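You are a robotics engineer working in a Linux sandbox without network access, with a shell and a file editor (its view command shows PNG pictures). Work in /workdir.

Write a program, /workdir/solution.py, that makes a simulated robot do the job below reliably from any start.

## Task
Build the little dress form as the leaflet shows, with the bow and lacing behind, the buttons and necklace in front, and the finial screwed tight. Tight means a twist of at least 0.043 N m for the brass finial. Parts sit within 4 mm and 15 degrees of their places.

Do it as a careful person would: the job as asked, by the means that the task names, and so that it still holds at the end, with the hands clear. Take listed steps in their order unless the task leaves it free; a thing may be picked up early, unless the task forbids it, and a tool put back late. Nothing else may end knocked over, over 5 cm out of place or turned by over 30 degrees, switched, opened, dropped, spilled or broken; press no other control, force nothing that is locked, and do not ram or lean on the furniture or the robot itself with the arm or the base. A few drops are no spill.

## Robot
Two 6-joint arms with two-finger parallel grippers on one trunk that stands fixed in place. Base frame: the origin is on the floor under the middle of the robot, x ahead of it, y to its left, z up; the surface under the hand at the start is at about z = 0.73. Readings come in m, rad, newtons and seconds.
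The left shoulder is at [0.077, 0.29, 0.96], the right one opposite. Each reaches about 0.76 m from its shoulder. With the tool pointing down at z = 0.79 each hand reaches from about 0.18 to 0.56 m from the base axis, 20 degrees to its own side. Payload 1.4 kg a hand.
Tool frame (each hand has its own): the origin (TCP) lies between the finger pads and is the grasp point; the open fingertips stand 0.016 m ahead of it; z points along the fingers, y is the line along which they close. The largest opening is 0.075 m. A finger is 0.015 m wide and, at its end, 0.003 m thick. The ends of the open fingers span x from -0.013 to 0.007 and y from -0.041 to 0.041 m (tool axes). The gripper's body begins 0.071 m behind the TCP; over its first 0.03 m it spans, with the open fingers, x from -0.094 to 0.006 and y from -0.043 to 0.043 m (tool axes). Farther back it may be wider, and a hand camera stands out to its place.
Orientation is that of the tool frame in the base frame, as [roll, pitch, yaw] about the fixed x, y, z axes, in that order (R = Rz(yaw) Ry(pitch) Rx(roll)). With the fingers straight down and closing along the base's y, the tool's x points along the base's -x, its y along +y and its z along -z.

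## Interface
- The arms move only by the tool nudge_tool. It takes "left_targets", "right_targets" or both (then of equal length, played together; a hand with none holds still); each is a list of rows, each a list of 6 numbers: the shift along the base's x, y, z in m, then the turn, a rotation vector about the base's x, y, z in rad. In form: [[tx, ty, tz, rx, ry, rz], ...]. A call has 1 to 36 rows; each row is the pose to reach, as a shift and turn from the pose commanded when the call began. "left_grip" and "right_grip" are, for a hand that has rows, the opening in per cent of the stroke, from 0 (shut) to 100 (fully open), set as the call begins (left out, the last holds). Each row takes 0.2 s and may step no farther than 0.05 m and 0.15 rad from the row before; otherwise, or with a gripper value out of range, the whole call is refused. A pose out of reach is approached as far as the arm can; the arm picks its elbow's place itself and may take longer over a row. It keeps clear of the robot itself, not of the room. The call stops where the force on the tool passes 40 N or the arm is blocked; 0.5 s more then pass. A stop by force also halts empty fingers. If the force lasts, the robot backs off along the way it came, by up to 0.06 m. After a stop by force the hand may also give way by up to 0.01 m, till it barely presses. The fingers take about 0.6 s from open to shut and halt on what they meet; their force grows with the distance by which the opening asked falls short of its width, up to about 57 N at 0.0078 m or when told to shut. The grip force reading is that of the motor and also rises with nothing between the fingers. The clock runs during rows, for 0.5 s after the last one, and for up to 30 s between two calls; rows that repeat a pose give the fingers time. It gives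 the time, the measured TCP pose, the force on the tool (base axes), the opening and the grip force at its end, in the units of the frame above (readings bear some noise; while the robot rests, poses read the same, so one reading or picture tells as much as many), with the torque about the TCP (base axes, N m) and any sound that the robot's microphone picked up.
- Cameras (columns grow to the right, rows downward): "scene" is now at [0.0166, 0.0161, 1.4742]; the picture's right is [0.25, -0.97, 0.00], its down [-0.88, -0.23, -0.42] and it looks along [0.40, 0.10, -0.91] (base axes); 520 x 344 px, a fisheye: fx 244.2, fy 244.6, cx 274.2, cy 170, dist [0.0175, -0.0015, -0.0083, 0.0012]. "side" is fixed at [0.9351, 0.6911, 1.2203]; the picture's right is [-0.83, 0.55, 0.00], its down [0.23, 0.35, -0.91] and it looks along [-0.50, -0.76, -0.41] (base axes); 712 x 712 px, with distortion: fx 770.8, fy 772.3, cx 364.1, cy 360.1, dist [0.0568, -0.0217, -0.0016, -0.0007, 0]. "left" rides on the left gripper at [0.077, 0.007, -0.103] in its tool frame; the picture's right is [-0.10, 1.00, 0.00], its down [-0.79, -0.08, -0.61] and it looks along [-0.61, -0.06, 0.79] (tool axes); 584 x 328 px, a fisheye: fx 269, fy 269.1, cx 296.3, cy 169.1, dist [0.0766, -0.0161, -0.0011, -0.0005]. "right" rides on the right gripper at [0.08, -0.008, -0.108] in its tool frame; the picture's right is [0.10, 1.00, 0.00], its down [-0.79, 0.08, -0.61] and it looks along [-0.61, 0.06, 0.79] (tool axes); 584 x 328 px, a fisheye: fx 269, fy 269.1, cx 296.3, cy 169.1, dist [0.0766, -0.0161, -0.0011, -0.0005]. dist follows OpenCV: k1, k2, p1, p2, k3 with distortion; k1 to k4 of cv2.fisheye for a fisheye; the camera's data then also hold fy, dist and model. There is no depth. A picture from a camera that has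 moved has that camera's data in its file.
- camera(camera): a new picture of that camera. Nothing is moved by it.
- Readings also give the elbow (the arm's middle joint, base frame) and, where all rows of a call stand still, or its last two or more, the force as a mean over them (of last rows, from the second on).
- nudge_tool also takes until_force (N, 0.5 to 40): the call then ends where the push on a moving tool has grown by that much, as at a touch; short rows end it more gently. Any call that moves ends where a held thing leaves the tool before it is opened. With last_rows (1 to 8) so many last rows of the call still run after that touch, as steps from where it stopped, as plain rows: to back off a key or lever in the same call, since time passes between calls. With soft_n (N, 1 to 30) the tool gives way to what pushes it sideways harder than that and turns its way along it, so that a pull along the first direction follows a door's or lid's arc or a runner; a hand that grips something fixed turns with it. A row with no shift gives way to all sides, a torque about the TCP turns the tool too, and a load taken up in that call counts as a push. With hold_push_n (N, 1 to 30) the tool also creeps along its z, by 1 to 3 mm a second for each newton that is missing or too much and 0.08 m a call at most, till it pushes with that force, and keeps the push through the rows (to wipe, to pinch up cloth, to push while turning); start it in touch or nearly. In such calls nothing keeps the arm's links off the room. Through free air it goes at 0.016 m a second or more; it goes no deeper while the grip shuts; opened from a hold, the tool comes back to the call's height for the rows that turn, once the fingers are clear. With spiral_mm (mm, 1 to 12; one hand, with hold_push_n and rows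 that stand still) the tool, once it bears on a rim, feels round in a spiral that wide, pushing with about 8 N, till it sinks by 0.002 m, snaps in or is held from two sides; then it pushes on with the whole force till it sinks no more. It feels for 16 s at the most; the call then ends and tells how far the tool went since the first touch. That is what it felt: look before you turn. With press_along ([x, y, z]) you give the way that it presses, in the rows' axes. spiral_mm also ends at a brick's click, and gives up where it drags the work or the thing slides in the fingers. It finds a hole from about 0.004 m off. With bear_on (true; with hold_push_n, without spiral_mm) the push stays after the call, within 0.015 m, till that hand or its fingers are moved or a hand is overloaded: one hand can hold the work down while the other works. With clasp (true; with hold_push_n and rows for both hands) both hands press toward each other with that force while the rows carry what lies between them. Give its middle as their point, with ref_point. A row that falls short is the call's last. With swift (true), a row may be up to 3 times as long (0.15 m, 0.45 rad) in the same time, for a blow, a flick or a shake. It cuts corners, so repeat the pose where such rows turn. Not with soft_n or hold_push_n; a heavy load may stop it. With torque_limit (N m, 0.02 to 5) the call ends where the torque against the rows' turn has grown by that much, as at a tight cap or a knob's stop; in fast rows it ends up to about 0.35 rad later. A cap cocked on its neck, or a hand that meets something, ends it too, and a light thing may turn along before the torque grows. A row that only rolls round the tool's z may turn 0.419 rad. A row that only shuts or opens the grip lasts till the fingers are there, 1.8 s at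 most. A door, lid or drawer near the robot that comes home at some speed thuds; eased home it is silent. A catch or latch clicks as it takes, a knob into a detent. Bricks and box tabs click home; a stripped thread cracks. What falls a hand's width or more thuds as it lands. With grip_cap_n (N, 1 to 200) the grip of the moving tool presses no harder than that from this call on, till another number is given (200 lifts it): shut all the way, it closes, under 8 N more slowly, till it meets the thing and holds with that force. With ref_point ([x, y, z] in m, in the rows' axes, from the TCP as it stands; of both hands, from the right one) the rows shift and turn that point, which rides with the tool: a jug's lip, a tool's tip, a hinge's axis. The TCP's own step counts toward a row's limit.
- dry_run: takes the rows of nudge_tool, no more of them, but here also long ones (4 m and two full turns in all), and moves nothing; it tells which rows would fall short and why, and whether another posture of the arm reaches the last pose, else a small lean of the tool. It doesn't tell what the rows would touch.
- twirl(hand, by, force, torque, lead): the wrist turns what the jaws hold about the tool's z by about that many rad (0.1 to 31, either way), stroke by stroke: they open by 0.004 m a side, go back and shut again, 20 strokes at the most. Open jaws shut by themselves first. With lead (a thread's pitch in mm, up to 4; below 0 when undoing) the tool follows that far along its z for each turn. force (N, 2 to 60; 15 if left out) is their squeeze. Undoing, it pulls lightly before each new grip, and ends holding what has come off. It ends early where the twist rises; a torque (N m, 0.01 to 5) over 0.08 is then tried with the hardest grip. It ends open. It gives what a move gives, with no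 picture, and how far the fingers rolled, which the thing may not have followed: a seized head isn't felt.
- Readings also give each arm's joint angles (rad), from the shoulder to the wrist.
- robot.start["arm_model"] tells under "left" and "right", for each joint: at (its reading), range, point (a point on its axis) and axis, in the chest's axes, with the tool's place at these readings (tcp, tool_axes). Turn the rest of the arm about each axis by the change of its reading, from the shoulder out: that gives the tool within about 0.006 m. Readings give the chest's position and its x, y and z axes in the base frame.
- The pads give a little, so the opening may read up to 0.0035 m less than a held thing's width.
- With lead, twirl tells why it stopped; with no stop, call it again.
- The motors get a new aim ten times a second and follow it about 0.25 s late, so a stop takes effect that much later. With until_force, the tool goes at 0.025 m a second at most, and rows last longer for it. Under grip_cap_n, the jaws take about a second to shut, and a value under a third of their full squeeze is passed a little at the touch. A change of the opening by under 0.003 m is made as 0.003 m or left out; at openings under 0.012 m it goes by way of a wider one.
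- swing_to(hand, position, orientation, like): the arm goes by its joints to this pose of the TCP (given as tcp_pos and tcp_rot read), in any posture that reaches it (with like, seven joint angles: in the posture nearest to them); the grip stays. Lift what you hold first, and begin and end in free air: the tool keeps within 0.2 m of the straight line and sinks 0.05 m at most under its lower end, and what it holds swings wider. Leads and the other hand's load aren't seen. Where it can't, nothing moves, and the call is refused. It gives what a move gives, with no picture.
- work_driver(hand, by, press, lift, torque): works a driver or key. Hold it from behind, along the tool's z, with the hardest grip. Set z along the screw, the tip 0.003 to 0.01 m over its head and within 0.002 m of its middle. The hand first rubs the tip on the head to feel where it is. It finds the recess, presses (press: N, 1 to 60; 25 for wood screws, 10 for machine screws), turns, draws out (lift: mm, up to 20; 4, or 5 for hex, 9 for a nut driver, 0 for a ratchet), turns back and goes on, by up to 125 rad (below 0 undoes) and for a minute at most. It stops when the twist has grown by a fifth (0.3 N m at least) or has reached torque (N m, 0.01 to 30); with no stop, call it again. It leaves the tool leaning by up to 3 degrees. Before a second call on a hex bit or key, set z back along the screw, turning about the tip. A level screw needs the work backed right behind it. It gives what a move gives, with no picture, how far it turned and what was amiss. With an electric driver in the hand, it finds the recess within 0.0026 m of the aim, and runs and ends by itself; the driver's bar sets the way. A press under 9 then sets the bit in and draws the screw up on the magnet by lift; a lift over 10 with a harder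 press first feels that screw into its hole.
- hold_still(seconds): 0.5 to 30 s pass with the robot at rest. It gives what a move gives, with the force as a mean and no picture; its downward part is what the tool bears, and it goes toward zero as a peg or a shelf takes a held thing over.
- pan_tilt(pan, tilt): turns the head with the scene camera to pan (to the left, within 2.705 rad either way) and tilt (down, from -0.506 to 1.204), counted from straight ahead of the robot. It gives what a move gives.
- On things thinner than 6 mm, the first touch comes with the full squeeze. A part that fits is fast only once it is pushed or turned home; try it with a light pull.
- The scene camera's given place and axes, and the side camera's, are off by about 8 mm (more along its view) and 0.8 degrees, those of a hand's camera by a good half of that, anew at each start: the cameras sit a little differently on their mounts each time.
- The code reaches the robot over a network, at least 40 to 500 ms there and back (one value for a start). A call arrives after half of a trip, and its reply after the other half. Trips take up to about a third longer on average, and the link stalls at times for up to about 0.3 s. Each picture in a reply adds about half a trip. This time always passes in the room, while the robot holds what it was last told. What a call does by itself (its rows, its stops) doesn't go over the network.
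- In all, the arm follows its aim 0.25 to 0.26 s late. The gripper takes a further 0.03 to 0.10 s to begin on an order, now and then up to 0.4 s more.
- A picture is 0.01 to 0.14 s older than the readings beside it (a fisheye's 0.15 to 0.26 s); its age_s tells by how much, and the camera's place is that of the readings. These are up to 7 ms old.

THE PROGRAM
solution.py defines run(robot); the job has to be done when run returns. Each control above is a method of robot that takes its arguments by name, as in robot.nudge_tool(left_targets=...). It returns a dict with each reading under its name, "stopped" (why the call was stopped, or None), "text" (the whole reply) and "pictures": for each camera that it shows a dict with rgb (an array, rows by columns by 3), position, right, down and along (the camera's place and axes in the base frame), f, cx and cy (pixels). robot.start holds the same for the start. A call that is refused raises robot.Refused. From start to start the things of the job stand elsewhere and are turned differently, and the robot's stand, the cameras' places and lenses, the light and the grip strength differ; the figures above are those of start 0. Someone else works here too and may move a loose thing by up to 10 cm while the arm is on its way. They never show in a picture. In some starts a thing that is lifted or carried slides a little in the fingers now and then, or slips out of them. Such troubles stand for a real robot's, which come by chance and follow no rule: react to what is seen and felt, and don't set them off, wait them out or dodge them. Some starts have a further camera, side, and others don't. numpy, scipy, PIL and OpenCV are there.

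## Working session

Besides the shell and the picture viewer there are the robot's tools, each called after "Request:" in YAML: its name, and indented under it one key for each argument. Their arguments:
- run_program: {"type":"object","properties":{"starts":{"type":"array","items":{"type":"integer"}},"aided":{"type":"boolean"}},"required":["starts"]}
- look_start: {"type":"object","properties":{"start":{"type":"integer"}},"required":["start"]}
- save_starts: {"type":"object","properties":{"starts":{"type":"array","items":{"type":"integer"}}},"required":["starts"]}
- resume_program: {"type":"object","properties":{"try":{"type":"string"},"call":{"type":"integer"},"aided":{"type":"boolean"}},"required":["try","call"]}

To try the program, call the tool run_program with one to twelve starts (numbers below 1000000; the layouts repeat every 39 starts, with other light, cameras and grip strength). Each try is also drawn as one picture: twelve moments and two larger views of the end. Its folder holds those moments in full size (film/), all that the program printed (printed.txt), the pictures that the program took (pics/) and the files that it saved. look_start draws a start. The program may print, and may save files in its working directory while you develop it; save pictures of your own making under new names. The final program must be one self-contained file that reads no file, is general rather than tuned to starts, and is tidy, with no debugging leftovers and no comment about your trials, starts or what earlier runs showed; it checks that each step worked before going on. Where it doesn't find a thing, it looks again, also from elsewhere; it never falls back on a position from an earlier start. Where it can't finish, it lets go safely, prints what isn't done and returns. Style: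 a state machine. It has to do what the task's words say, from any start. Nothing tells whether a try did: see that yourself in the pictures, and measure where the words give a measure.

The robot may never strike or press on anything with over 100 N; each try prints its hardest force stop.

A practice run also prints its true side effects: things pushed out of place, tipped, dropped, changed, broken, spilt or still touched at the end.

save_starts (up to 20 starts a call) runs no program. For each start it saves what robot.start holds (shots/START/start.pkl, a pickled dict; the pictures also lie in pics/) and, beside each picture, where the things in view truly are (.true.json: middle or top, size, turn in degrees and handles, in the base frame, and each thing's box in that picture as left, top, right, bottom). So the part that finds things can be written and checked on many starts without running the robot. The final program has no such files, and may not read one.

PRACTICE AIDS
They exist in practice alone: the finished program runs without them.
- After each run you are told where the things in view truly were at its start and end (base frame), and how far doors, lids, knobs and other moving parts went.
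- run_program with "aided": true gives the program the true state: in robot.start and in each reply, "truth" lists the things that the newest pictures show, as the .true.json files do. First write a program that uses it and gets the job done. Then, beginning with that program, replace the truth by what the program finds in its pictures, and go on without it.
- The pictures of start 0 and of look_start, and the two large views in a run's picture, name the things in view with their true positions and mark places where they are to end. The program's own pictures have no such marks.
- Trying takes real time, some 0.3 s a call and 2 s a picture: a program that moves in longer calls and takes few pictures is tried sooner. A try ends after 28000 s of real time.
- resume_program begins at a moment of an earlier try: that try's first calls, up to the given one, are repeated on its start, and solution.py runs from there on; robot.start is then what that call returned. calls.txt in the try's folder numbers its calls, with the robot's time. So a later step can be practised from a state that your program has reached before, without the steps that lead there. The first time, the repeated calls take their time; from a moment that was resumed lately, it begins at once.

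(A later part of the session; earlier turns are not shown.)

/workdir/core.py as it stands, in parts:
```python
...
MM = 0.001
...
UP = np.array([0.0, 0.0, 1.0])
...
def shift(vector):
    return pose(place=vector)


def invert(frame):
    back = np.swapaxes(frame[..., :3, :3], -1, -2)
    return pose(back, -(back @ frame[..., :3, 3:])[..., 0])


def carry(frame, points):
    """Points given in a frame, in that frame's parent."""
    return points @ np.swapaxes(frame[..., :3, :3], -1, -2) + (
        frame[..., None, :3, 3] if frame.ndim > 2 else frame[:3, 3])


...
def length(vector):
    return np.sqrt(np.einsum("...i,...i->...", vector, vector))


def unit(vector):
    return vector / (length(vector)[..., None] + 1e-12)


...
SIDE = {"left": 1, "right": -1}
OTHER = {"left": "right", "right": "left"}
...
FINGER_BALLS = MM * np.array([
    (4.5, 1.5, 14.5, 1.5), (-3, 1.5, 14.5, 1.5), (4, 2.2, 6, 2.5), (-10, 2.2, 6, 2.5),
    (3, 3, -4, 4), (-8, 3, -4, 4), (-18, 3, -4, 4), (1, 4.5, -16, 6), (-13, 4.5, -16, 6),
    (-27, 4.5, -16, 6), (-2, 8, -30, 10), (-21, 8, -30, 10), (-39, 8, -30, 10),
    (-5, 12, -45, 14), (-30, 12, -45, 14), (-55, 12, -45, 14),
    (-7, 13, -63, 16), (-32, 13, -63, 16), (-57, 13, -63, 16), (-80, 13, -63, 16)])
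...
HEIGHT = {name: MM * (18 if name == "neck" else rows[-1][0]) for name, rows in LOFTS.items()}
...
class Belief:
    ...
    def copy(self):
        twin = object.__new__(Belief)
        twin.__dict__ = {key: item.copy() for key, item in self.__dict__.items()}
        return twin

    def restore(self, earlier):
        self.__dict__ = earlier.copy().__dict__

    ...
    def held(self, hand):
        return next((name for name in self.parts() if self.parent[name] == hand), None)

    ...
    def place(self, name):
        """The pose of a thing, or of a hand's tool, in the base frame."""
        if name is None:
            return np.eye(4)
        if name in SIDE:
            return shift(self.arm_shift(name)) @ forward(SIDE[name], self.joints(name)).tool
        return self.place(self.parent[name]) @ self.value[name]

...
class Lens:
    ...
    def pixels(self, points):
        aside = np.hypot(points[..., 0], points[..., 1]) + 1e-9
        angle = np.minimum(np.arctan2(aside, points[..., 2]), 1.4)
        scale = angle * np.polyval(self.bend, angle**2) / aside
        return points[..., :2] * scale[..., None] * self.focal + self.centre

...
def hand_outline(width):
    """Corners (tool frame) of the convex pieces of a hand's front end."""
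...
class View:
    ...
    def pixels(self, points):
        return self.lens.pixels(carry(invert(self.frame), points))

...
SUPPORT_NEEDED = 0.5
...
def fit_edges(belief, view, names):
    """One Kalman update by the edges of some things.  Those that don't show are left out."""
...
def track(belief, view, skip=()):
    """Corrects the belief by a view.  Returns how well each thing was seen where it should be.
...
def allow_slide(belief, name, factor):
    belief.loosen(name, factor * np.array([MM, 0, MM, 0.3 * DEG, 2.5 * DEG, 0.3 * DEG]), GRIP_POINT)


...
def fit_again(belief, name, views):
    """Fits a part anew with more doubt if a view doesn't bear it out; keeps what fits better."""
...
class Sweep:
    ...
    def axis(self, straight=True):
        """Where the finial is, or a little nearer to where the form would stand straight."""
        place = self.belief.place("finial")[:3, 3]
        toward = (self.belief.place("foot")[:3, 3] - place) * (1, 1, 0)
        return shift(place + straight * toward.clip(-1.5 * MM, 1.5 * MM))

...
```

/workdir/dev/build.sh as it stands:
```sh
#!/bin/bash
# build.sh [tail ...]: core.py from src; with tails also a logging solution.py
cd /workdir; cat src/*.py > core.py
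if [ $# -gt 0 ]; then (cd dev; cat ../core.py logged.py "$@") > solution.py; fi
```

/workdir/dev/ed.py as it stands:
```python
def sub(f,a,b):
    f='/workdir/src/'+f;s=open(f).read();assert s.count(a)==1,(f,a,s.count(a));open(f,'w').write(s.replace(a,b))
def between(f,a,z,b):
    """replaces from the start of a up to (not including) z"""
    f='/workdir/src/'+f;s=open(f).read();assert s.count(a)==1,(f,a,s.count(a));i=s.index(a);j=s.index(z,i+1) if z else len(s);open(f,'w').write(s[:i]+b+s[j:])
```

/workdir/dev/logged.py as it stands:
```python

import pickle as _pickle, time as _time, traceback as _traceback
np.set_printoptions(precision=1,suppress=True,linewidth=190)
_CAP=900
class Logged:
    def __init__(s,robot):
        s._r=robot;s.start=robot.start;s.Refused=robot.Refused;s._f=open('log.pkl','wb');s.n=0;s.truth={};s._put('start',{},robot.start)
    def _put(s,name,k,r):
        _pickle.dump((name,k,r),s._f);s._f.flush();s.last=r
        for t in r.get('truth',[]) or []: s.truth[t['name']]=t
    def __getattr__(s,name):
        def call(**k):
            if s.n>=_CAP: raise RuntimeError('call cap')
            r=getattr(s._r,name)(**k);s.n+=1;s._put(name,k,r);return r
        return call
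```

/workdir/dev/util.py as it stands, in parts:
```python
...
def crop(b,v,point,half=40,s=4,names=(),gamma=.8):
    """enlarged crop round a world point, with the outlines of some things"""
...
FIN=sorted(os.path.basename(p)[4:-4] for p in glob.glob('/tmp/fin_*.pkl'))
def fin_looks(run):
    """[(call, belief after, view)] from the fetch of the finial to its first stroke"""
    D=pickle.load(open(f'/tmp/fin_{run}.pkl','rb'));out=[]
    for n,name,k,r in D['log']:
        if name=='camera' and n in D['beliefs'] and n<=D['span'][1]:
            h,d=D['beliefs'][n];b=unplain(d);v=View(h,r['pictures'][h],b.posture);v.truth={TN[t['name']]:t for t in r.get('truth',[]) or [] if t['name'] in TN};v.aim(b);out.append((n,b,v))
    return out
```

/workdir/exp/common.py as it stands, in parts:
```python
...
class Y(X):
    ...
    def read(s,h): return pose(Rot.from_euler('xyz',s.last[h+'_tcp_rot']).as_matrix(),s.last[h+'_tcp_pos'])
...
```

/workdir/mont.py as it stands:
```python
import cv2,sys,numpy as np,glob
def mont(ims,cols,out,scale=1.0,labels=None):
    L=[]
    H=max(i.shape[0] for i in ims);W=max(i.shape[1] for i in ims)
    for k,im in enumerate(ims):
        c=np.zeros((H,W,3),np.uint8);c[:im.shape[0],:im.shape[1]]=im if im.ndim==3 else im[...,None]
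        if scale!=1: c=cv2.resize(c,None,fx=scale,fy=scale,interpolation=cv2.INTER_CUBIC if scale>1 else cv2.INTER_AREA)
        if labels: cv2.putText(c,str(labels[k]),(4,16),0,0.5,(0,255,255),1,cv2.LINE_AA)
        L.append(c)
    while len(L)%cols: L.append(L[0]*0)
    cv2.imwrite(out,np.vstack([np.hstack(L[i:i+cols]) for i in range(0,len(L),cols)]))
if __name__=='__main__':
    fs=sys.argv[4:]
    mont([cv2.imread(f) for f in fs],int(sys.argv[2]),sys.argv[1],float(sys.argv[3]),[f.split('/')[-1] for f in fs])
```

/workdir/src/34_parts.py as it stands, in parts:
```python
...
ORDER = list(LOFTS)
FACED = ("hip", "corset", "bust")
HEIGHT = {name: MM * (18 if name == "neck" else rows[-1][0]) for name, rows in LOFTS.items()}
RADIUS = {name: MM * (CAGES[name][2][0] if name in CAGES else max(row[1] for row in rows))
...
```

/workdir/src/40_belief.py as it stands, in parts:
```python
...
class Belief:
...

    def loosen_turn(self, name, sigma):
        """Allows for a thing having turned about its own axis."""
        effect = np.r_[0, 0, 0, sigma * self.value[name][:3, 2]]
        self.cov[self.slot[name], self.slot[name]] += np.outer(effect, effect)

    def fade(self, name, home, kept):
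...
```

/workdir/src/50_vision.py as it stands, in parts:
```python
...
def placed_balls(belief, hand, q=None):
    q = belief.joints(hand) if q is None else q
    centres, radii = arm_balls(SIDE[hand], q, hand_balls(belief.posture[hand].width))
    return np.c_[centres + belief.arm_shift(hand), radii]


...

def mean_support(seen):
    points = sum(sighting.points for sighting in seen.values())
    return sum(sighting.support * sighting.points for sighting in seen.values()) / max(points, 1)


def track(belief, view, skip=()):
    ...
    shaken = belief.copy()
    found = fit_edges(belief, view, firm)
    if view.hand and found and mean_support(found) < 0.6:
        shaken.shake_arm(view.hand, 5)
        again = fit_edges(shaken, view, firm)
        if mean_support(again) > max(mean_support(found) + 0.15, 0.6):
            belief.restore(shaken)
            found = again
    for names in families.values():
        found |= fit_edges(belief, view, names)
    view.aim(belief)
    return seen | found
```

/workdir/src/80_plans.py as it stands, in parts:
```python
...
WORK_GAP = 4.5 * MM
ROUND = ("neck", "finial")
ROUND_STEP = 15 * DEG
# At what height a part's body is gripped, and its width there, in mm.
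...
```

View /tmp/v.png

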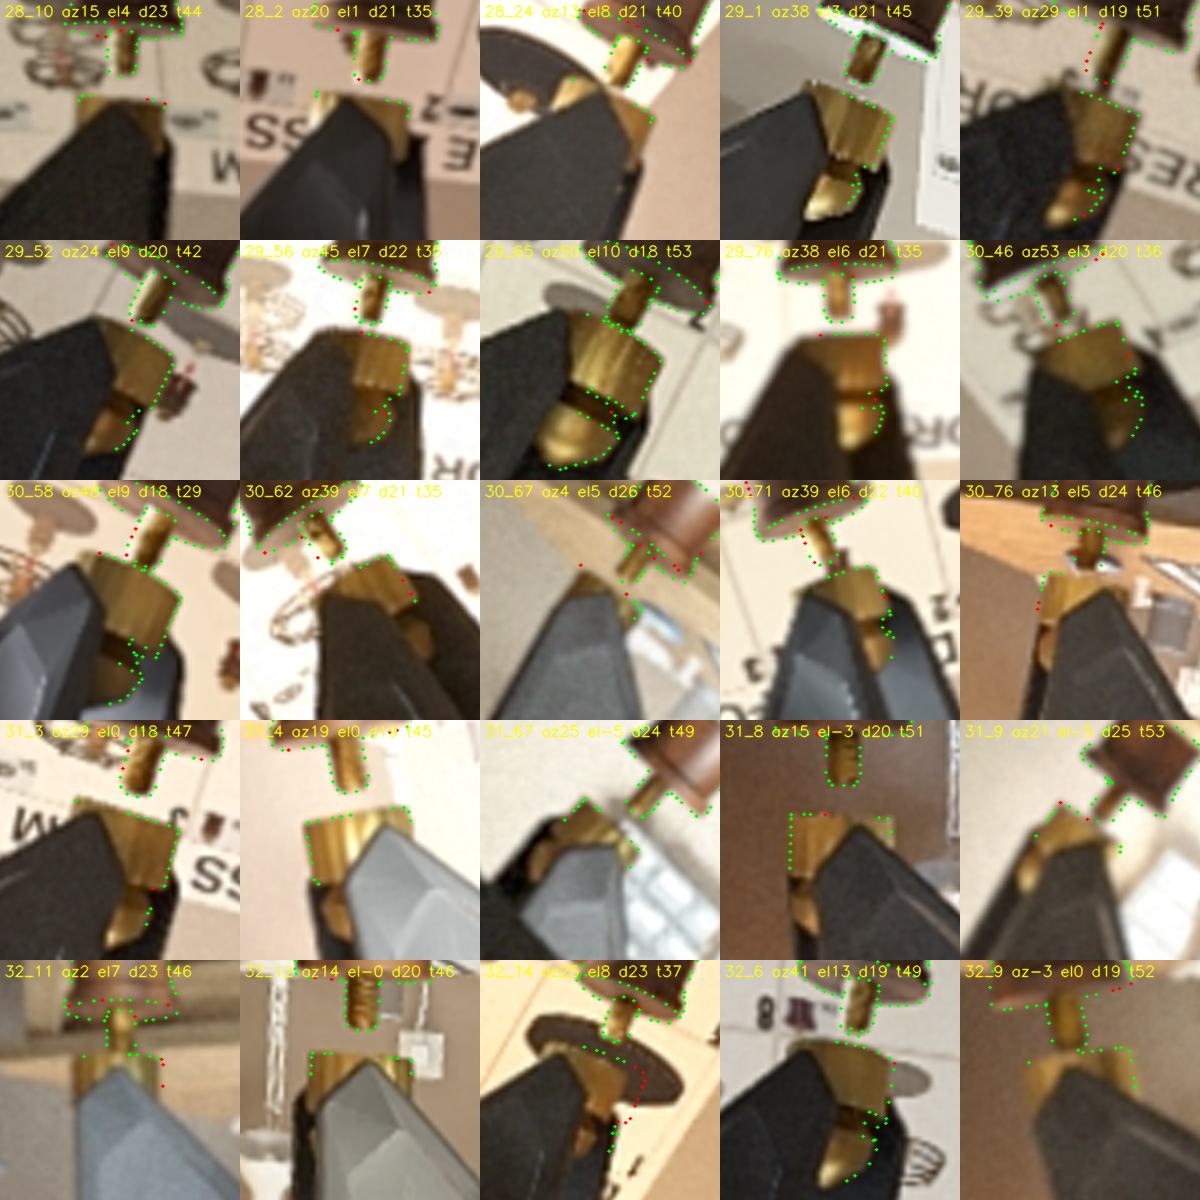

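```bash
cd /workdir/dev; export OMP_NUM_THREADS=1 OPENBLAS_NUM_THREADS=1; cat > v_fin.py <<'EOF'
from util import *
ims=[];lab=[]
for run in FIN:
    Ls=fin_looks(run);n,b,v=Ls[-1];h=b.parent['finial']
    n,b,v=[x for x in Ls if x[2].hand!=h][-1]
    p=carry(b.place('finial'),0.008*UP);T=b.place(h);ray=unit(v.frame[:3,3]-p)
    half,s=30,4
    im=crop(b,v,p,half,s,['finial']);u=v.pixels(p);M=np.array([[s,0,(half-u[0])*s],[0,s,(half-u[1])*s]])
    m=cv2.warpAffine(v.covered*255,M,im.shape[:2])>128;im[cv2.morphologyEx(m.astype(np.uint8),cv2.MORPH_GRADIENT,np.ones((2,2),np.uint8))>0]=(255,0,255)
    aside=(invert(T)@v.frame)[1,3];w=b.posture[h].width
    for piece in hand_outline(w)[1:]:
        if np.sign(piece[:,1].sum())*aside>0:
            c=(np.c_[v.pixels(carry(T,piece)),np.ones(len(piece))]@M.T).astype(np.int32);cv2.polylines(im,[cv2.convexHull(c)],True,(255,255,0),1)
    ims.append(im);lab.append(f'{run[1:3]}_{run[9:]} {h[0]} {np.sign(aside):.0f}')
mont(ims,5,'/tmp/v.png',labels=lab)
EOF
python3 v_fin.py; cat ../src/30_shapes.py
```

```text
# ---------------------------------------------------------------------------------------
# The shapes of the parts, as far as pictures show their edges.  Sizes are given in mm.
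# A part's origin is the middle of its underside; its z points up and its y to the back.
# ---------------------------------------------------------------------------------------

OUTLINE, CREASE, WIRE, RIM = range(4)
Contour = namedtuple("Contour", "points normals spacing kind")


def spread_along(start, end, step):
    count = max(1, int(round(length(end - start) / step)))
    return start + (np.arange(count)[:, None] + 0.5) / count * (end - start), (end - start) / count


class Shape:
    """An elliptic loft, rows of (z, half width, half depth, middle's y), with further edges."""

    def __init__(self, rows=None):
        self.edges = np.zeros((0, 13))
        self.rows = self.skin = None
        if rows is not None:
            self._loft(MM * np.array([r if len(r) == 4 else (r[0], r[1], r[1], 0) for r in rows]))

    def _add(self, points, step, one, other, kind=OUTLINE):
        """Edge samples, each with its length along the edge and the normals on either side."""
        columns = np.broadcast_arrays(points, step, one, other)
        block = np.concatenate(columns, -1).reshape(-1, 12)
        self.edges = np.vstack([self.edges, np.c_[block, np.full(len(block), kind)]])

    def _loft(self, rows):
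        self.rows, self.body_height = rows, rows[-1, 0]
        count = 4 * int(6 + rows[:, 1].max() / (2.5 * MM))
        angle = np.arange(count)[:, None] * 2 * np.pi / count
        circle, onward = np.c_[np.cos(angle), np.sin(angle)], np.c_[-np.sin(angle), np.cos(angle)]
        rings = [np.c_[circle * (a, b) + (0, y), np.full(count, z)] for z, a, b, y in rows]
        steps = [np.c_[onward * (a, b), np.zeros(count)] * 2 * np.pi / count for _, a, b, _ in rows]
        bands = [unit(np.cross(steps[i] + steps[i + 1], rings[i + 1] - rings[i]))
                 for i in range(len(rows) - 1)]
        for ring, step, below, above in zip(rings, steps, [-UP] + bands, bands + [UP]):
            self._add(ring, step, below, above)
        skin = []
        for low, high, normal in zip(rings, rings[1:], bands):
            pieces = max(1, int(round(length(high - low).mean() / (1.5 * MM))))
            skin += [np.c_[low + (k + 0.5) / pieces * (high - low), (high - low) / pieces, normal]
                     for k in range(pieces)]
        self.skin = np.array(skin)

    def with_line(self, corners, outward, facing, kind=OUTLINE, step=2.0):
        """The edge of a thin sheet that faces one way and ends toward outward."""
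        corners, facing = MM * np.array(corners, float), np.array(facing, float)
        for start, end in zip(corners, corners[1:]):
            side = 1e-3 * np.array(outward, float)
            self._add(*spread_along(start, end, step * MM), side + facing, side - facing, kind)
        return self

    def with_peg(self, base, half, rise, chamfer):
        """A square peg with a chamfered top."""
        base, half, rise, chamfer = MM * np.array([base, half, rise, chamfer])
        self.rows = np.vstack([self.rows, [(z, half, half, 0) for z in (base + 1e-5, base + rise)]])
        for out in np.array([(1, 0, 0), (0, 1, 0), (-1, 0, 0), (0, -1, 0)], float):
            along, bevel = np.cross(UP, out), unit(out + UP)
            corner, shoulder = half * (out + along), (base + rise - chamfer) * UP
            self._add(*spread_along(corner + base * UP, corner + shoulder, 1.5 * MM), out, along)
            for size, level, one, other in ((half, shoulder, out, bevel),
                                            (half - chamfer, (base + rise) * UP, bevel, UP)):
                ends = size * (out - along) + level, size * (out + along) + level
                self._add(*spread_along(*ends, 1.5 * MM), one, other)
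        return self

    def with_cage(self, low, high, tape):
        """Two wire rings (radius, z), four spokes, and eight tapes (two radii, two z, width)."""
        angle = np.arange(128)[:, None] * np.pi / 64
        out = np.c_[np.cos(angle), np.sin(angle), 0 * angle]
        along = np.cross(UP, out)
        clear = abs(wrap(angle[:, 0], np.pi / 4)) > 0.07
        for radius, z in MM * np.array([low, high]):
            self._add((radius * out + z * UP)[clear], (along * radius * np.pi / 64)[clear],
                      UP, -UP, WIRE)
        for i in range(0, 128, 16):
            if i % 32 == 0:
                ends = np.outer([14, high[0] - 4], out[i]) + low[1] * UP
                self.with_line(ends, along[i], UP, WIRE, 3.0)
            ends = np.outer(tape[:2], out[i]) + np.outer(tape[2:4], UP)
            half = tape[4] / 2 * along[i]
            self.with_line(ends + half, along[i], out[i], step=3.5)
            self.with_line(ends - half, -along[i], out[i], step=3.5)
            self.with_line([ends[1] - half, ends[1] + half], UP, out[i], step=5.0)
        return self

    def contour(self, eye):
        """The edges that face an eye: points, normals across the view, lengths and kinds."""
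        points, step, one, other = (self.edges[:, i:i + 3] for i in (0, 3, 6, 9))
        kind, view = self.edges[:, 12].astype(int), unit(eye - points)
        first, second = dot(one, view), dot(other, view)
        crease = (np.minimum(first, second) > 0.15) & (dot(one, other) < 0.6)
        shown = (first * second < 0) | crease
        normals = unit(np.cross(step, view))
        normals *= np.sign(dot(normals, one + other) + 1e-12)[:, None]
        found = [a[shown] for a in (points, normals, step, np.where(crease, CREASE, kind))]
        if self.skin is not None:
            facing = dot(self.skin[..., 6:], eye - self.skin[..., :3])
            i, j = np.nonzero(facing * np.roll(facing, -1, 1) < 0)
            k = (j + 1) % facing.shape[1]
            share = (facing[i, j] / (facing[i, j] - facing[i, k]))[:, None]
            limb = self.skin[i, j] * (1 - share) + self.skin[i, k] * share
            more = limb[:, :3], unit(limb[:, 6:]), limb[:, 3:6], np.full(len(i), OUTLINE)
            found = [np.concatenate(pair) for pair in zip(found, more)]
        across = length(np.cross(found[2], unit(eye - found[0])))
        return Contour(found[0], found[1], across, found[3])

    def holds(self, points, inset=0.0):
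        """Which points lie inside the loft."""
        z = points[..., 2]
        a, b, y = (np.interp(z, self.rows[:, 0], self.rows[:, i]) for i in (1, 2, 3))
        a, b = np.maximum(a - inset, 1e-6), np.maximum(b - inset, 1e-6)
        inside = (points[..., 0] / a) ** 2 + ((points[..., 1] - y) / b) ** 2 < 1
        return inside & (z > self.rows[0, 0] + inset) & (z < self.rows[-1, 0] - inset)

    def hides(self, points, eye):
        """Which points the loft hides from an eye."""
        middle = self.rows[-1, 0] / 2 * UP
        size = np.hypot(self.rows[:, 1].max(), middle[2])
        view = unit(eye - points)
        nearest = dot(middle - points, view)
        near = (length(points + nearest[:, None] * view - middle) < size) & (nearest > -size)
        start = np.maximum(nearest[near] - size, 1.5 * MM)[:, None]
        along = start + (nearest[near, None] + size - start) * np.linspace(0, 1, 16)
        near[near] = self.holds(points[near, None] + along[..., None] * view[near, None],
                                0.3 * MM).any(1)
        return near
```

View /tmp/v.png

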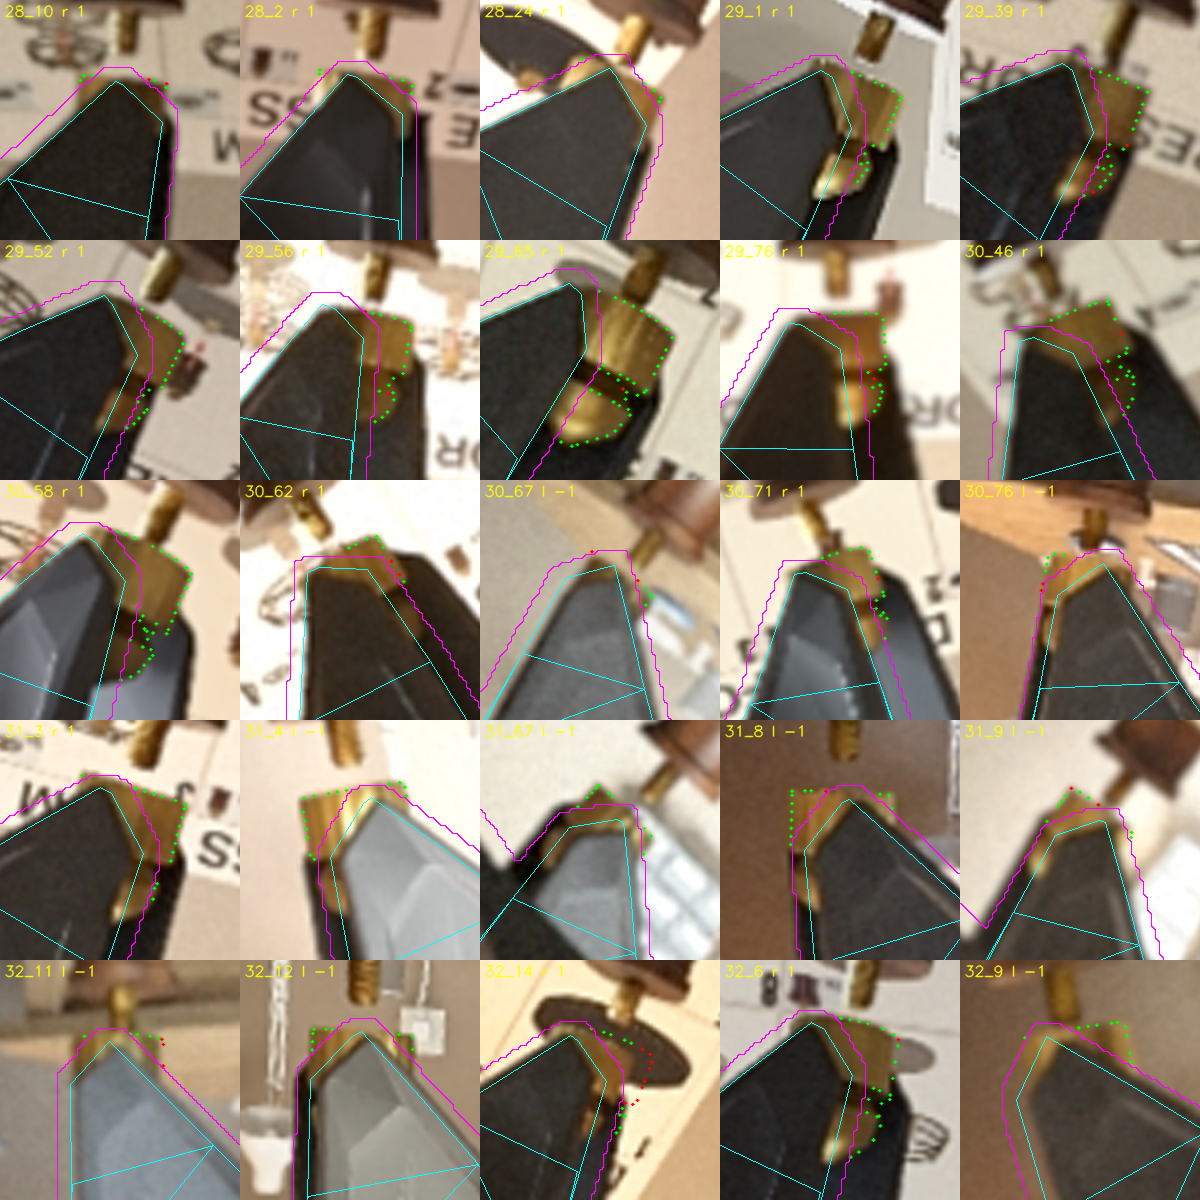

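```bash
cd /workdir/dev; export OMP_NUM_THREADS=1 OPENBLAS_NUM_THREADS=1; cat > t_fin.py <<'EOF'
from util import *
def rel_err(b,v,T):
    f=carry(b.place('finial'),HEIGHT['finial']/2*UP)-carry(b.place('neck'),0.013*UP)
    return (f-(np.array(T['finial']['centre'])-np.array(T['neck']['centre'])))*1000
def main(runs=FIN,offs=(-4,-2,0,2,4)):
    E=[]
    for run in runs:
        Ls=fin_looks(run);h=Ls[-1][1].parent['finial']
        i=[k for k,x in enumerate(Ls) if x[2].hand!=h][-1]
        n,b0,own=Ls[i-1];_,_,w=Ls[i];T=dict(own.truth,**w.truth)
        ray=unit(b0.value['finial'][:3,3]-b0.value[h+' camera'][:3,3]);world=b0.place(h)[:3,:3]@ray
        e0=rel_err(b0,own,T);along=e0[:2]@world[:2]/(world[:2]@world[:2]);row=[];txt=''
        for off in offs:
            b=b0.copy();b.value['finial']=shift(ray*(off-along)*MM)@b.value['finial'];allow_slide(b,'finial',1.5)
            views=[copy.copy(own),copy.copy(w)]
            for v in views: v.seen=track(b,v)
            fit_again(b,'finial',views)
            e=rel_err(b,w,T);row.append(length(e[:2]));s=views[1].seen.get('finial')
            txt+=f' | {e[:2]@unit(world[:2]):5.1f} '+(f'{s.support:.2f}/{s.closeness:.2f}/{s.points:2d}' if s else '      -     ')
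        E.append(row);print(f'{run:12s}',txt,flush=True)
    E=np.array(E);print('mean',E.mean(0),'>1.7:',(E>1.7).sum(0))
if __name__=='__main__': main()
EOF
time python3 t_fin.py
```

```text
028_start10   |  -3.1       -      |  -1.5       -      |   0.1       -      |   1.5 0.49/0.22/ 9 |   3.5 0.39/0.11/10
028_start2    |  -2.2       -      |  -0.5       -      |   1.0       -      |   2.6       -      |   4.0 0.38/0.10/13
028_start24   |  -3.0       -      |  -1.3       -      |   0.3       -      |   2.0       -      |   3.9 0.08/0.01/14
029_start1    |  -2.2 0.79/0.45/12 |  -0.9 0.92/0.80/14 |  -0.3 0.93/0.67/21 |   0.0 0.92/0.62/21 |   0.4 0.85/0.51/23
029_start39   |  -1.4 0.85/0.58/20 |  -1.4 0.87/0.66/21 |  -1.2 0.94/0.67/22 |  -1.0 0.90/0.57/23 |  -1.2 0.92/0.64/23
029_start52   |  -3.2       -      |   0.7 0.96/0.72/16 |   0.7 0.95/0.74/21 |   1.1 0.95/0.65/15 |   1.1 0.94/0.62/18
029_start56   |  -1.6 0.88/0.55/21 |  -1.3 0.88/0.55/20 |  -0.8 0.93/0.55/21 |   0.1 0.60/0.30/25 |  -0.8 0.93/0.54/22
029_start65   |  -0.2 0.81/0.59/39 |   0.2 0.83/0.61/40 |   0.4 0.87/0.58/40 |   0.8 0.85/0.61/39 |   1.3 0.91/0.60/42
029_start76   |  -0.4 0.78/0.40/17 |   0.2 0.84/0.39/18 |   0.6 0.76/0.33/20 |   4.0 0.54/0.26/32 |   3.8 0.60/0.29/26
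030_start46   |  -1.9 0.85/0.57/21 |  -1.5 0.88/0.58/26 |  -1.1 0.85/0.53/28 |  -1.0 0.80/0.49/24 |   1.3 0.56/0.18/27
030_start58   |   0.1 0.90/0.69/32 |   0.2 0.86/0.64/30 |   0.4 0.94/0.65/31 |   0.6 0.92/0.63/33 |   0.9 0.92/0.52/35
030_start62   |  -2.8       -      |  -1.0 0.77/0.59/ 9 |  -0.6 0.80/0.59/ 9 |  -0.2 0.82/0.57/10 |  -0.4 0.82/0.59/10
030_start67   |  -2.6       -      |  -1.3       -      |  -0.0       -      |   1.4       -      |   1.3 0.59/0.37/ 8
030_start71   |  -2.3       -      |   0.2 0.92/0.57/17 |   0.6 0.91/0.56/18 |   0.8 0.91/0.56/18 |   1.0 0.78/0.45/20
030_start76   |  -1.8       -      |  -0.4       -      |   0.7       -      |   2.0       -      |   4.4 0.41/0.21/14
031_start3    |  -3.7 0.49/0.38/11 |  -0.6 0.90/0.64/18 |  -0.5 0.85/0.61/20 |   0.3 0.86/0.43/18 |  -0.3 0.91/0.65/18
031_start4    |  -3.3 0.51/0.33/11 |  -0.0 0.99/0.87/14 |   0.1 0.96/0.83/15 |   0.5 0.93/0.60/19 |   0.7 0.93/0.55/18
031_start67   |  -1.0 0.80/0.52/ 9 |  -0.7 0.95/0.68/10 |  -0.5 0.93/0.62/10 |   0.1 0.66/0.28/13 |  -0.5 0.66/0.38/11
031_start8    |  -1.4 0.56/0.20/12 |  -0.3 0.83/0.29/10 |   0.4 0.80/0.39/14 |   0.7 0.84/0.58/15 |   1.0 0.74/0.53/17
031_start9    |  -3.5       -      |  -0.5 0.73/0.38/ 9 |  -0.2 0.73/0.34/ 9 |   0.2 0.87/0.46/10 |   0.8 0.74/0.34/11
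032_start11   |  -3.2 0.33/0.19/ 8 |  -1.6       -      |   0.1       -      |   0.4 0.97/0.85/ 9 |   3.3 0.59/0.15/11
032_start12   |  -3.3       -      |  -1.5       -      |  -0.2 0.98/0.82/10 |   0.1 0.99/0.86/10 |   3.9 0.71/0.30/17
032_start14   |  -2.9       -      |  -1.3       -      |   0.6       -      |   1.2 0.74/0.28/ 9 |   5.1 0.53/0.29/20
032_start6    |  -1.5 0.92/0.66/21 |  -1.3 0.85/0.61/22 |   0.1 0.84/0.60/24 |   0.5 0.82/0.59/25 |   0.3 0.84/0.53/25
032_start9    |  -3.6 0.41/0.25/12 |  -0.8 0.90/0.66/11 |  -0.5 0.93/0.66/10 |   1.8 0.62/0.30/14 |   1.9 0.61/0.34/13
mean [2.32 0.98 0.68 1.16 1.97] >1.7: [17  1  0  6  9]
real	0m44.580s
user	0m44.114s
sys	0m0.344s
```

```bash
cd /workdir/dev; export OMP_NUM_THREADS=1 OPENBLAS_NUM_THREADS=1; cat ed.py; python3 - <<'EOF'
from ed import *
between('50_vision.py','''        self.frame = belief.place(self.camera)
        self.covered = np.zeros''','''    def pixels(self, points):
        return self.lens.pixels(carry(invert(self.frame), points))''','''        self.frame = belief.place(self.camera)
        self.covered, self.balls = np.zeros(self.image.shape[:2], np.uint8), np.zeros((0, 4))
        for corners in self.masks:
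            self.cover(corners, 3)
        for hand in SIDE:
            outlined = hand == self.hand or belief.held(hand) is not None
            to_camera = invert(self.frame) @ belief.place(hand)
            aside = invert(to_camera)[1, 3]
            for piece in hand_outline(self.postures[hand].width) if outlined else ():
                corners = carry(to_camera, piece)
                if corners[:, 2].min() > 0.02 and np.sign(piece[:, 1].sum()) * aside > -0.03:
                    self.cover(self.lens.pixels(corners), 3 if hand == self.hand else 1)
            if hand != self.hand:
                self.balls = np.vstack([self.balls, placed_balls(belief, hand)[2 * len(FINGER_BALLS) * outlined:]])

    def cover(self, corners, margin):
        """Masks the hull of some pixels, and a margin round it."""
        square = margin * np.array([(-1, -1), (-1, 1), (1, -1), (1, 1)])
        hull = cv2.convexHull((corners[:, None] + square).reshape(-1, 2).round().astype(np.int32))
        cv2.fillConvexPoly(self.covered, hull, 1)

''')
EOF
sed -n '/^class View/,/^def placed_balls/p' ../src/50_vision.py; cd ..; bash dev/build.sh; cd dev; python3 t_fin.py
```

```text
def sub(f,a,b):
    f='/workdir/src/'+f;s=open(f).read();assert s.count(a)==1,(f,a,s.count(a));open(f,'w').write(s.replace(a,b))
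def between(f,a,z,b):
    """replaces from the start of a up to (not including) z"""
    f='/workdir/src/'+f;s=open(f).read();assert s.count(a)==1,(f,a,s.count(a));i=s.index(a);j=s.index(z,i+1) if z else len(s);open(f,'w').write(s[:i]+b+s[j:])
class View:
    """One picture, with the arms' readings at that time."""

    def __init__(self, source, picture, postures):
        self.hand = source if source in SIDE else None
        self.camera = source + " camera"
        self.image, self.lens = picture["rgb"].astype(np.float32), Lens(picture)
        self.postures = dict(postures)
        self.frame = self.covered = self.balls = None
        self.masks = []

    def aim(self, belief):
        """Works out where the camera was and what the robot itself, or a mask, hides."""
        self.frame = belief.place(self.camera)
        self.covered, self.balls = np.zeros(self.image.shape[:2], np.uint8), np.zeros((0, 4))
        for corners in self.masks:
            self.cover(corners, 3)
        for hand in SIDE:
            outlined = hand == self.hand or belief.held(hand) is not None
            to_camera = invert(self.frame) @ belief.place(hand)
            aside = invert(to_camera)[1, 3]
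            for piece in hand_outline(self.postures[hand].width) if outlined else ():
                corners = carry(to_camera, piece)
                if corners[:, 2].min() > 0.02 and np.sign(piece[:, 1].sum()) * aside > -0.03:
                    self.cover(self.lens.pixels(corners), 3 if hand == self.hand else 1)
            if hand != self.hand:
                self.balls = np.vstack([self.balls, placed_balls(belief, hand)[2 * len(FINGER_BALLS) * outlined:]])

    def cover(self, corners, margin):
        """Masks the hull of some pixels, and a margin round it."""
        square = margin * np.array([(-1, -1), (-1, 1), (1, -1), (1, 1)])
        hull = cv2.convexHull((corners[:, None] + square).reshape(-1, 2).round().astype(np.int32))
        cv2.fillConvexPoly(self.covered, hull, 1)

    def pixels(self, points):
        return self.lens.pixels(carry(invert(self.frame), points))

    def shows(self, pixels):
        return self.lens.shows(pixels) & (sample(self.covered, pixels, cv2.INTER_NEAREST) == 0)

    def sees(self, points):
        """Which points are in the picture and not behind the robot."""
        free, eye = self.shows(self.pixels(points)), self.frame[:3, 3]
        free[free] = ~behind_balls(points[free], eye, self.balls) & ~behind_chest(points[free], eye)
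        return free


def placed_balls(belief, hand, q=None):
028_start10   |  -3.1 0.46/0.36/10 |   0.2 0.69/0.44/14 |   0.3 0.82/0.55/14 |   0.7 0.63/0.36/16 |   0.5 0.77/0.49/13
028_start2    |  -2.2       -      |   0.3 0.88/0.64/10 |   0.4 0.90/0.68/11 |   0.7 0.86/0.66/12 |   1.0 0.83/0.52/14
028_start24   |  -1.6 0.86/0.44/12 |  -0.7 0.71/0.51/12 |  -0.6 0.72/0.59/11 |  -0.5 0.82/0.59/12 |  -0.7 0.85/0.57/11
029_start1    |  -0.9 0.88/0.69/27 |  -0.7 0.91/0.69/26 |  -0.3 0.89/0.64/28 |  -0.4 0.91/0.69/28 |  -0.0 0.88/0.62/29
029_start39   |  -1.3 0.85/0.54/27 |  -1.1 0.87/0.52/29 |  -1.1 0.82/0.50/29 |  -1.0 0.85/0.52/32 |  -1.2 0.84/0.51/32
029_start52   |   0.1 0.76/0.63/17 |   0.7 0.93/0.64/20 |   0.5 0.94/0.71/23 |   0.7 0.96/0.72/24 |   1.0 0.94/0.69/27
029_start56   |  -1.6 0.94/0.61/23 |  -1.2 0.90/0.58/24 |  -0.9 0.87/0.50/27 |  -1.0 0.89/0.44/23 |  -0.5 0.94/0.57/23
029_start65   |   0.0 0.83/0.63/45 |   0.2 0.83/0.64/43 |   0.4 0.85/0.59/47 |   0.9 0.88/0.63/46 |   1.4 0.89/0.60/49
029_start76   |  -0.5 0.79/0.42/21 |  -0.1 0.81/0.39/24 |   0.6 0.77/0.34/25 |   2.4 0.47/0.29/36 |   3.7 0.57/0.26/30
030_start46   |  -1.9 0.89/0.61/29 |  -1.4 0.85/0.59/26 |  -1.0 0.89/0.60/33 |  -1.2 0.77/0.53/26 |  -0.7 0.80/0.48/27
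030_start58   |   0.1 0.91/0.68/37 |   0.3 0.94/0.67/39 |   0.4 0.95/0.69/38 |   0.5 0.93/0.66/41 |   0.8 0.92/0.56/37
030_start62   |  -1.0 0.73/0.46/18 |  -0.9 0.73/0.47/17 |  -0.5 0.79/0.53/19 |   0.0 0.75/0.43/18 |  -0.3 0.79/0.52/19
030_start67   |  -0.2 0.88/0.49/11 |  -0.2 0.89/0.49/12 |   0.0 0.81/0.42/12 |   0.1 0.81/0.42/12 |   0.4 0.65/0.34/14
030_start71   |   0.0 0.87/0.58/20 |   0.1 0.84/0.60/23 |   0.7 0.92/0.59/23 |   0.9 0.83/0.56/25 |   1.4 0.79/0.42/27
030_start76   |   0.1 0.96/0.67/10 |   0.2 0.95/0.69/11 |   0.3 0.95/0.72/11 |   0.7 0.95/0.77/14 |   1.1 0.95/0.72/17
031_start3    |  -1.1 0.94/0.75/28 |  -0.9 0.93/0.72/29 |  -0.8 0.92/0.69/28 |  -0.2 0.90/0.59/31 |  -0.1 0.90/0.60/31
031_start4    |  -3.4 0.62/0.44/19 |  -0.2 0.96/0.77/24 |  -0.0 0.97/0.80/22 |   0.1 0.95/0.73/25 |   0.4 0.92/0.63/26
031_start67   |  -0.9 0.92/0.64/16 |  -0.7 0.92/0.63/16 |  -0.4 0.88/0.61/16 |  -0.3 0.89/0.59/16 |  -0.2 0.88/0.57/16
031_start8    |  -2.1 0.60/0.23/16 |   0.4 0.82/0.45/24 |   0.5 0.80/0.47/23 |   0.8 0.80/0.53/24 |   0.8 0.81/0.53/25
031_start9    |  -5.6 0.50/0.29/12 |   0.3 0.71/0.32/16 |   0.4 0.75/0.37/16 |   0.5 0.82/0.40/18 |   0.8 0.83/0.50/20
032_start11   |  -0.1 0.86/0.56/13 |   0.0 0.92/0.68/14 |   0.2 0.93/0.68/15 |   0.3 0.93/0.69/15 |   0.3 0.93/0.68/15
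032_start12   |  -2.6 0.57/0.33/14 |  -0.3 0.95/0.71/13 |  -0.1 0.96/0.75/14 |   0.1 0.96/0.75/15 |   4.2 0.69/0.30/27
032_start14   |  -1.2 0.81/0.41/11 |  -1.2 0.57/0.28/13 |   0.9 0.76/0.35/20 |   1.2 0.84/0.41/18 |   4.9 0.52/0.22/25
032_start6    |  -1.6 0.87/0.66/31 |  -1.5 0.91/0.65/30 |  -0.8 0.90/0.59/31 |  -0.5 0.91/0.59/32 |  -0.6 0.92/0.67/32
032_start9    |  -0.6 0.86/0.62/16 |  -0.5 0.88/0.62/16 |  -0.4 0.90/0.64/16 |  -0.3 0.91/0.64/17 |  -0.3 0.90/0.69/16
mean [1.52 0.75 0.68 0.82 1.25] >1.7: [8 0 0 1 3]
```

```bash
cd /workdir/dev; export OMP_NUM_THREADS=1 OPENBLAS_NUM_THREADS=1; cat > t_fin2.py <<'EOF'
from t_fin import *
def sound(belief,hand,view,verbose=False):
    name=belief.held(hand)
    ray=unit(belief.value[name][:3,3]-belief.value[hand+' camera'][:3,3]);trials=[]
    for depth in np.arange(-6,6.1,1.5)*MM:
        trial=belief.copy();trial.value[name]=shift(depth*ray)@trial.value[name]
        own=trial.slot[name];trial.cov[own,own][:3,:3]+=np.outer(ray,ray)*MM**2
        s=fit_edges(trial,view,[name]).get(name)
        moved=(trial.value[name][:3,3]-belief.value[name][:3,3])@ray
        if s and s.support>SUPPORT_NEEDED: trials.append((s.closeness*s.points/(s.points+K)-(moved/0.025)**2,trial,s,moved))
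    if verbose: print([(round(t[0],2),round(t[3]*1000,1),t[2].points) for t in trials])
    if trials:
        _,t,s,_=max(trials,key=lambda t:t[0]);belief.restore(t);view.seen[name]=s
K=float(sys.argv[1]);E=[]
for run in FIN:
    Ls=fin_looks(run);h=Ls[-1][1].parent['finial']
    i=[k for k,x in enumerate(Ls) if x[2].hand!=h][-1]
    n,b0,own=Ls[i-1];_,_,w=Ls[i];T=dict(own.truth,**w.truth)
    ray=unit(b0.value['finial'][:3,3]-b0.value[h+' camera'][:3,3]);world=b0.place(h)[:3,:3]@ray
    e0=rel_err(b0,own,T);along=e0[:2]@world[:2]/(world[:2]@world[:2]);row=[];txt=''
    for off in (-4,-2,0,2,4):
        b=b0.copy();b.value['finial']=shift(ray*(off-along)*MM)@b.value['finial'];allow_slide(b,'finial',1.5)
        views=[copy.copy(own),copy.copy(w)]
        views[0].seen=track(b,views[0]);views[1].seen=track(b,views[1],['finial'])
        sound(b,h,views[1])
        e=rel_err(b,w,T);row.append(length(e[:2]));s=views[1].seen.get('finial')
        txt+=f' | {e[:2]@unit(world[:2]):5.1f} '+(f'{s.support:.2f}/{s.closeness:.2f}/{s.points:2d}' if s else '      -     ')
    E.append(row);print(f'{run:12s}',txt,flush=True)
E=np.array(E);print('mean',E.mean(0),'>1.7:',(E>1.7).sum(0))
EOF
time python3 t_fin2.py 5
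```

```text
028_start10   |   0.4 0.82/0.59/15 |   0.4 0.82/0.59/15 |   0.4 0.83/0.60/15 |   0.6 0.67/0.42/14 |   1.1 0.54/0.31/15
028_start2    |   0.6 0.93/0.73/11 |   0.6 0.93/0.73/11 |   0.4 0.90/0.68/11 |   0.6 0.86/0.67/12 |   0.4 0.90/0.67/12
028_start24   |  -0.6 0.83/0.58/12 |  -0.6 0.70/0.54/12 |  -0.7 0.79/0.63/11 |  -0.6 0.77/0.55/13 |  -0.6 0.82/0.56/12
029_start1    |  -0.6 0.92/0.74/26 |  -0.7 0.92/0.74/25 |  -0.7 0.92/0.75/26 |  -0.6 0.93/0.78/27 |  -0.4 0.89/0.66/27
029_start39   |  -1.2 0.87/0.55/27 |  -1.3 0.85/0.56/27 |  -1.4 0.83/0.55/29 |  -1.2 0.89/0.55/28 |  -1.0 0.86/0.54/27
029_start52   |   0.3 0.91/0.72/24 |   0.4 0.94/0.70/25 |   0.4 0.93/0.71/24 |   0.2 0.94/0.76/24 |   0.7 0.94/0.75/25
029_start56   |  -1.4 0.95/0.63/25 |  -1.6 0.94/0.62/24 |  -1.3 0.95/0.62/24 |  -1.3 0.95/0.63/24 |  -1.3 0.95/0.62/24
029_start65   |  -0.3 0.83/0.65/43 |  -0.2 0.84/0.67/43 |  -0.3 0.82/0.63/44 |   0.3 0.89/0.65/46 |   0.3 0.89/0.64/46
029_start76   |  -0.2 0.80/0.39/23 |   0.2 0.81/0.37/25 |   0.1 0.79/0.37/25 |   0.2 0.79/0.37/25 |   0.1 0.80/0.38/25
030_start46   |  -1.5 0.86/0.63/29 |  -1.5 0.88/0.63/29 |  -1.5 0.89/0.62/30 |  -1.2 0.90/0.61/32 |  -1.2 0.90/0.64/30
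030_start58   |   0.0 0.91/0.73/39 |   0.1 0.91/0.72/39 |   0.4 0.95/0.68/38 |   0.2 0.92/0.69/35 |   0.5 0.93/0.67/40
030_start62   |  -0.1 0.85/0.49/21 |  -0.6 0.81/0.53/18 |  -0.5 0.79/0.53/19 |  -0.6 0.78/0.55/18 |   0.1 0.85/0.52/19
030_start67   |  -0.1 0.90/0.51/11 |  -0.2 0.90/0.50/11 |  -0.1 0.88/0.48/11 |   0.1 0.81/0.42/12 |   0.2 0.81/0.41/12
030_start71   |   0.1 0.85/0.61/23 |   0.1 0.84/0.61/23 |   0.1 0.85/0.63/24 |   0.2 0.85/0.61/24 |   0.2 0.85/0.61/24
030_start76   |   0.7 0.97/0.83/13 |   0.5 0.99/0.89/12 |   0.7 0.98/0.85/13 |   0.7 0.95/0.77/14 |   1.0 0.96/0.73/17
031_start3    |  -1.0 0.94/0.75/30 |  -1.0 0.94/0.74/30 |  -0.9 0.94/0.73/28 |  -0.7 0.93/0.66/27 |  -0.8 0.93/0.69/30
031_start4    |  -0.2 0.98/0.84/23 |  -0.2 0.97/0.80/24 |  -0.0 0.97/0.80/22 |  -0.2 0.96/0.77/24 |  -0.1 0.98/0.79/22
031_start67   |  -0.8 0.93/0.64/16 |  -0.8 0.93/0.63/16 |  -0.4 0.92/0.63/15 |  -0.7 0.93/0.64/16 |  -0.8 0.93/0.64/16
031_start8    |   0.7 0.81/0.51/24 |   0.9 0.81/0.55/23 |   0.9 0.82/0.54/23 |   0.7 0.81/0.53/25 |   0.7 0.80/0.53/24
031_start9    |   0.2 0.80/0.41/16 |   0.7 0.75/0.41/18 |   0.7 0.76/0.42/18 |   0.5 0.87/0.48/16 |   0.7 0.78/0.44/19
032_start11   |   0.2 0.93/0.68/15 |   0.2 0.93/0.69/15 |   0.2 0.93/0.68/15 |   0.3 0.93/0.69/15 |   0.3 0.93/0.69/15
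032_start12   |  -0.2 0.96/0.75/14 |  -0.1 0.94/0.72/15 |  -0.1 0.96/0.75/14 |   0.0 0.96/0.75/15 |   0.0 0.97/0.79/15
032_start14   |   1.0 0.87/0.43/18 |   0.8 0.88/0.45/17 |   1.1 0.84/0.47/19 |   0.4 0.81/0.40/18 |   1.2 0.85/0.43/15
032_start6    |  -0.5 0.94/0.69/34 |  -0.4 0.94/0.68/33 |  -0.5 0.91/0.65/36 |  -0.6 0.94/0.67/35 |  -0.6 0.93/0.70/32
032_start9    |  -0.4 0.92/0.70/15 |  -0.5 0.89/0.65/16 |  -0.5 0.88/0.64/17 |  -0.3 0.91/0.64/17 |  -0.3 0.91/0.66/16
mean [0.73 0.77 0.78 0.72 0.78] >1.7: [0 0 0 0 0]
real	1m17.142s
user	1m16.626s
sys	0m0.376s
```

```bash
cd /workdir/dev; export OMP_NUM_THREADS=1 OPENBLAS_NUM_THREADS=1; python3 - <<'EOF'
from ed import *
sub('50_vision.py','''def mean_support(seen):''','''def fit_load(belief, view, name):
    """Like fit_edges, for a small part in the other hand, whose own camera can't tell how far off it is."""
    place, best, least = belief.value[name][:3, 3], None, 0.0
    ray, seen = unit(place - belief.value[belief.parent[name] + " camera"][:3, 3]), {}
    for depth in np.array([6, -6, 4.5, -4.5, 3, -3, 1.5, -1.5, 0]) * MM:
        trial = belief.copy()
        trial.value[name] = shift(depth * ray) @ trial.value[name]
        trial.loosen_along(name, np.r_[1 * MM * ray, 0, 0, 0])
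        seen = fit_edges(trial, view, [name])
        for support, closeness, points, _ in seen.values():
            score = closeness * points / (points + 5) - ((trial.value[name][:3, 3] - place) @ ray / 0.025) ** 2
            if support > SUPPORT_NEEDED and score > least:
                best, least = (trial, seen), score
    if best is None:
        return seen
    belief.restore(best[0])
    return best[1]


def mean_support(seen):''')
sub('50_vision.py','''    for names in families.values():
        found |= fit_edges(belief, view, names)
''','''    for root, names in families.items():
        shown = root in ROUND and view.hand and belief.parent[root] == OTHER[view.hand]
        found |= fit_load(belief, view, root) if shown else fit_edges(belief, view, names)
''')
sub('40_belief.py','''    def loosen_turn(self, name, sigma):
        """Allows for a thing having turned about its own axis."""
        effect = np.r_[0, 0, 0, sigma * self.value[name][:3, 2]]
        self.cov[self.slot[name], self.slot[name]] += np.outer(effect, effect)
''','''    def loosen_along(self, name, step):
        """Allows for a thing having made about this step, forward or back."""
        self.cov[self.slot[name], self.slot[name]] += np.outer(step, step)

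    def loosen_turn(self, name, sigma):
        """Allows for a thing having turned about its own axis."""
        self.loosen_along(name, np.r_[0, 0, 0, sigma * self.value[name][:3, 2]])
''')
sub('80_plans.py','ROUND = ("neck", "finial")\n','')
sub('32_tables.py' if 'FACED = ' in open('/workdir/src/32_tables.py').read() else '34_parts.py','FACED = ("hip", "corset", "bust")\n','FACED, ROUND = ("hip", "corset", "bust"), ("neck", "finial")\n')
EOF
cat t_plan.py; cd ..; bash dev/build.sh
```

```text
from util import *
import tools_truth as tt
def truth_belief(s):
    T={TN[n]:t for n,t in tt.truth(s).items() if n in TN};b=Belief()
    for h in SIDE: b.move_arm(h,Posture(PARKED[h],np.zeros(6),STROKE))
    B=tpose(T['board']) if 'board' in T else tpose(T['foot'])@shift([0,.03,0]);B[2,3]=BOARD_TOP;b.put('board',B,np.zeros(6))
    for n in ORDER:
        X=invert(B)@tpose(T[n]);t=T[n]
        if 3<t['tilt']<60:
            spot=X[:2,3];beyond=abs(spot)-BOARD_HALF;out=np.r_[np.sign(spot)*(beyond==beyond.max()),0]
            X=shift(np.r_[spot,-.003])@spin(t['tilt']*DEG,np.cross(UP,out))@pose(X[:3,:3])
        b.put(n,X,np.zeros(6),'board')
    return b
def tilt_of(T): return np.degrees(np.arctan2(-T[2,0],-T[2,2]))
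def sk(m):
    a=round(np.degrees(wrap(yaw_of(m.turn),np.pi/2)));return f'[SK{a}]' if a and m.hold.name not in ROUND else ''
if __name__=='__main__':
  for s in map(int,sys.argv[1:]):
    b=truth_belief(s);o=[];t0=time.time();R=np.random.default_rng(0)
    for n in ORDER[:0:-1]:
        for k in range(3):
            m=direct_move(b,n)
            if m is None or m.ease<EASY_ENOUGH:
                t1=time.time();m2=staging_move(b,n,R)
                if m2 is None: o.append(f'{n[:3]} NOSTAGE({m.ease if m else 0:.2f})');break
                o.append(f'{n[:3]}>{m2.hand[0]}{tilt_of(b.place(n)@m2.turn@m2.grasp):.0f}/{tilt_of(m2.spot@m2.grasp):.0f}:{m2.ease:.2f}{sk(m2)}({time.time()-t1:.0f}s)')
                X=m2.spot
                if lean_of(X)<1: X=shift(np.r_[X[:2,3],BOARD_TOP])@spin(yaw_of(X))
                b.put(n,invert(b.place('board'))@X,np.zeros(6),'board')
    o.append('||')
    for n in ORDER[1:]:
        m=direct_move(b,n);o.append(f'{m.hand[0]}{tilt_of(m.grasp):.0f}:{m.ease:.1f}{sk(m)}' if m else n[:3]+':NONE')
    print(s,' '.join(o),f'{time.time()-t0:.0f}s')
```

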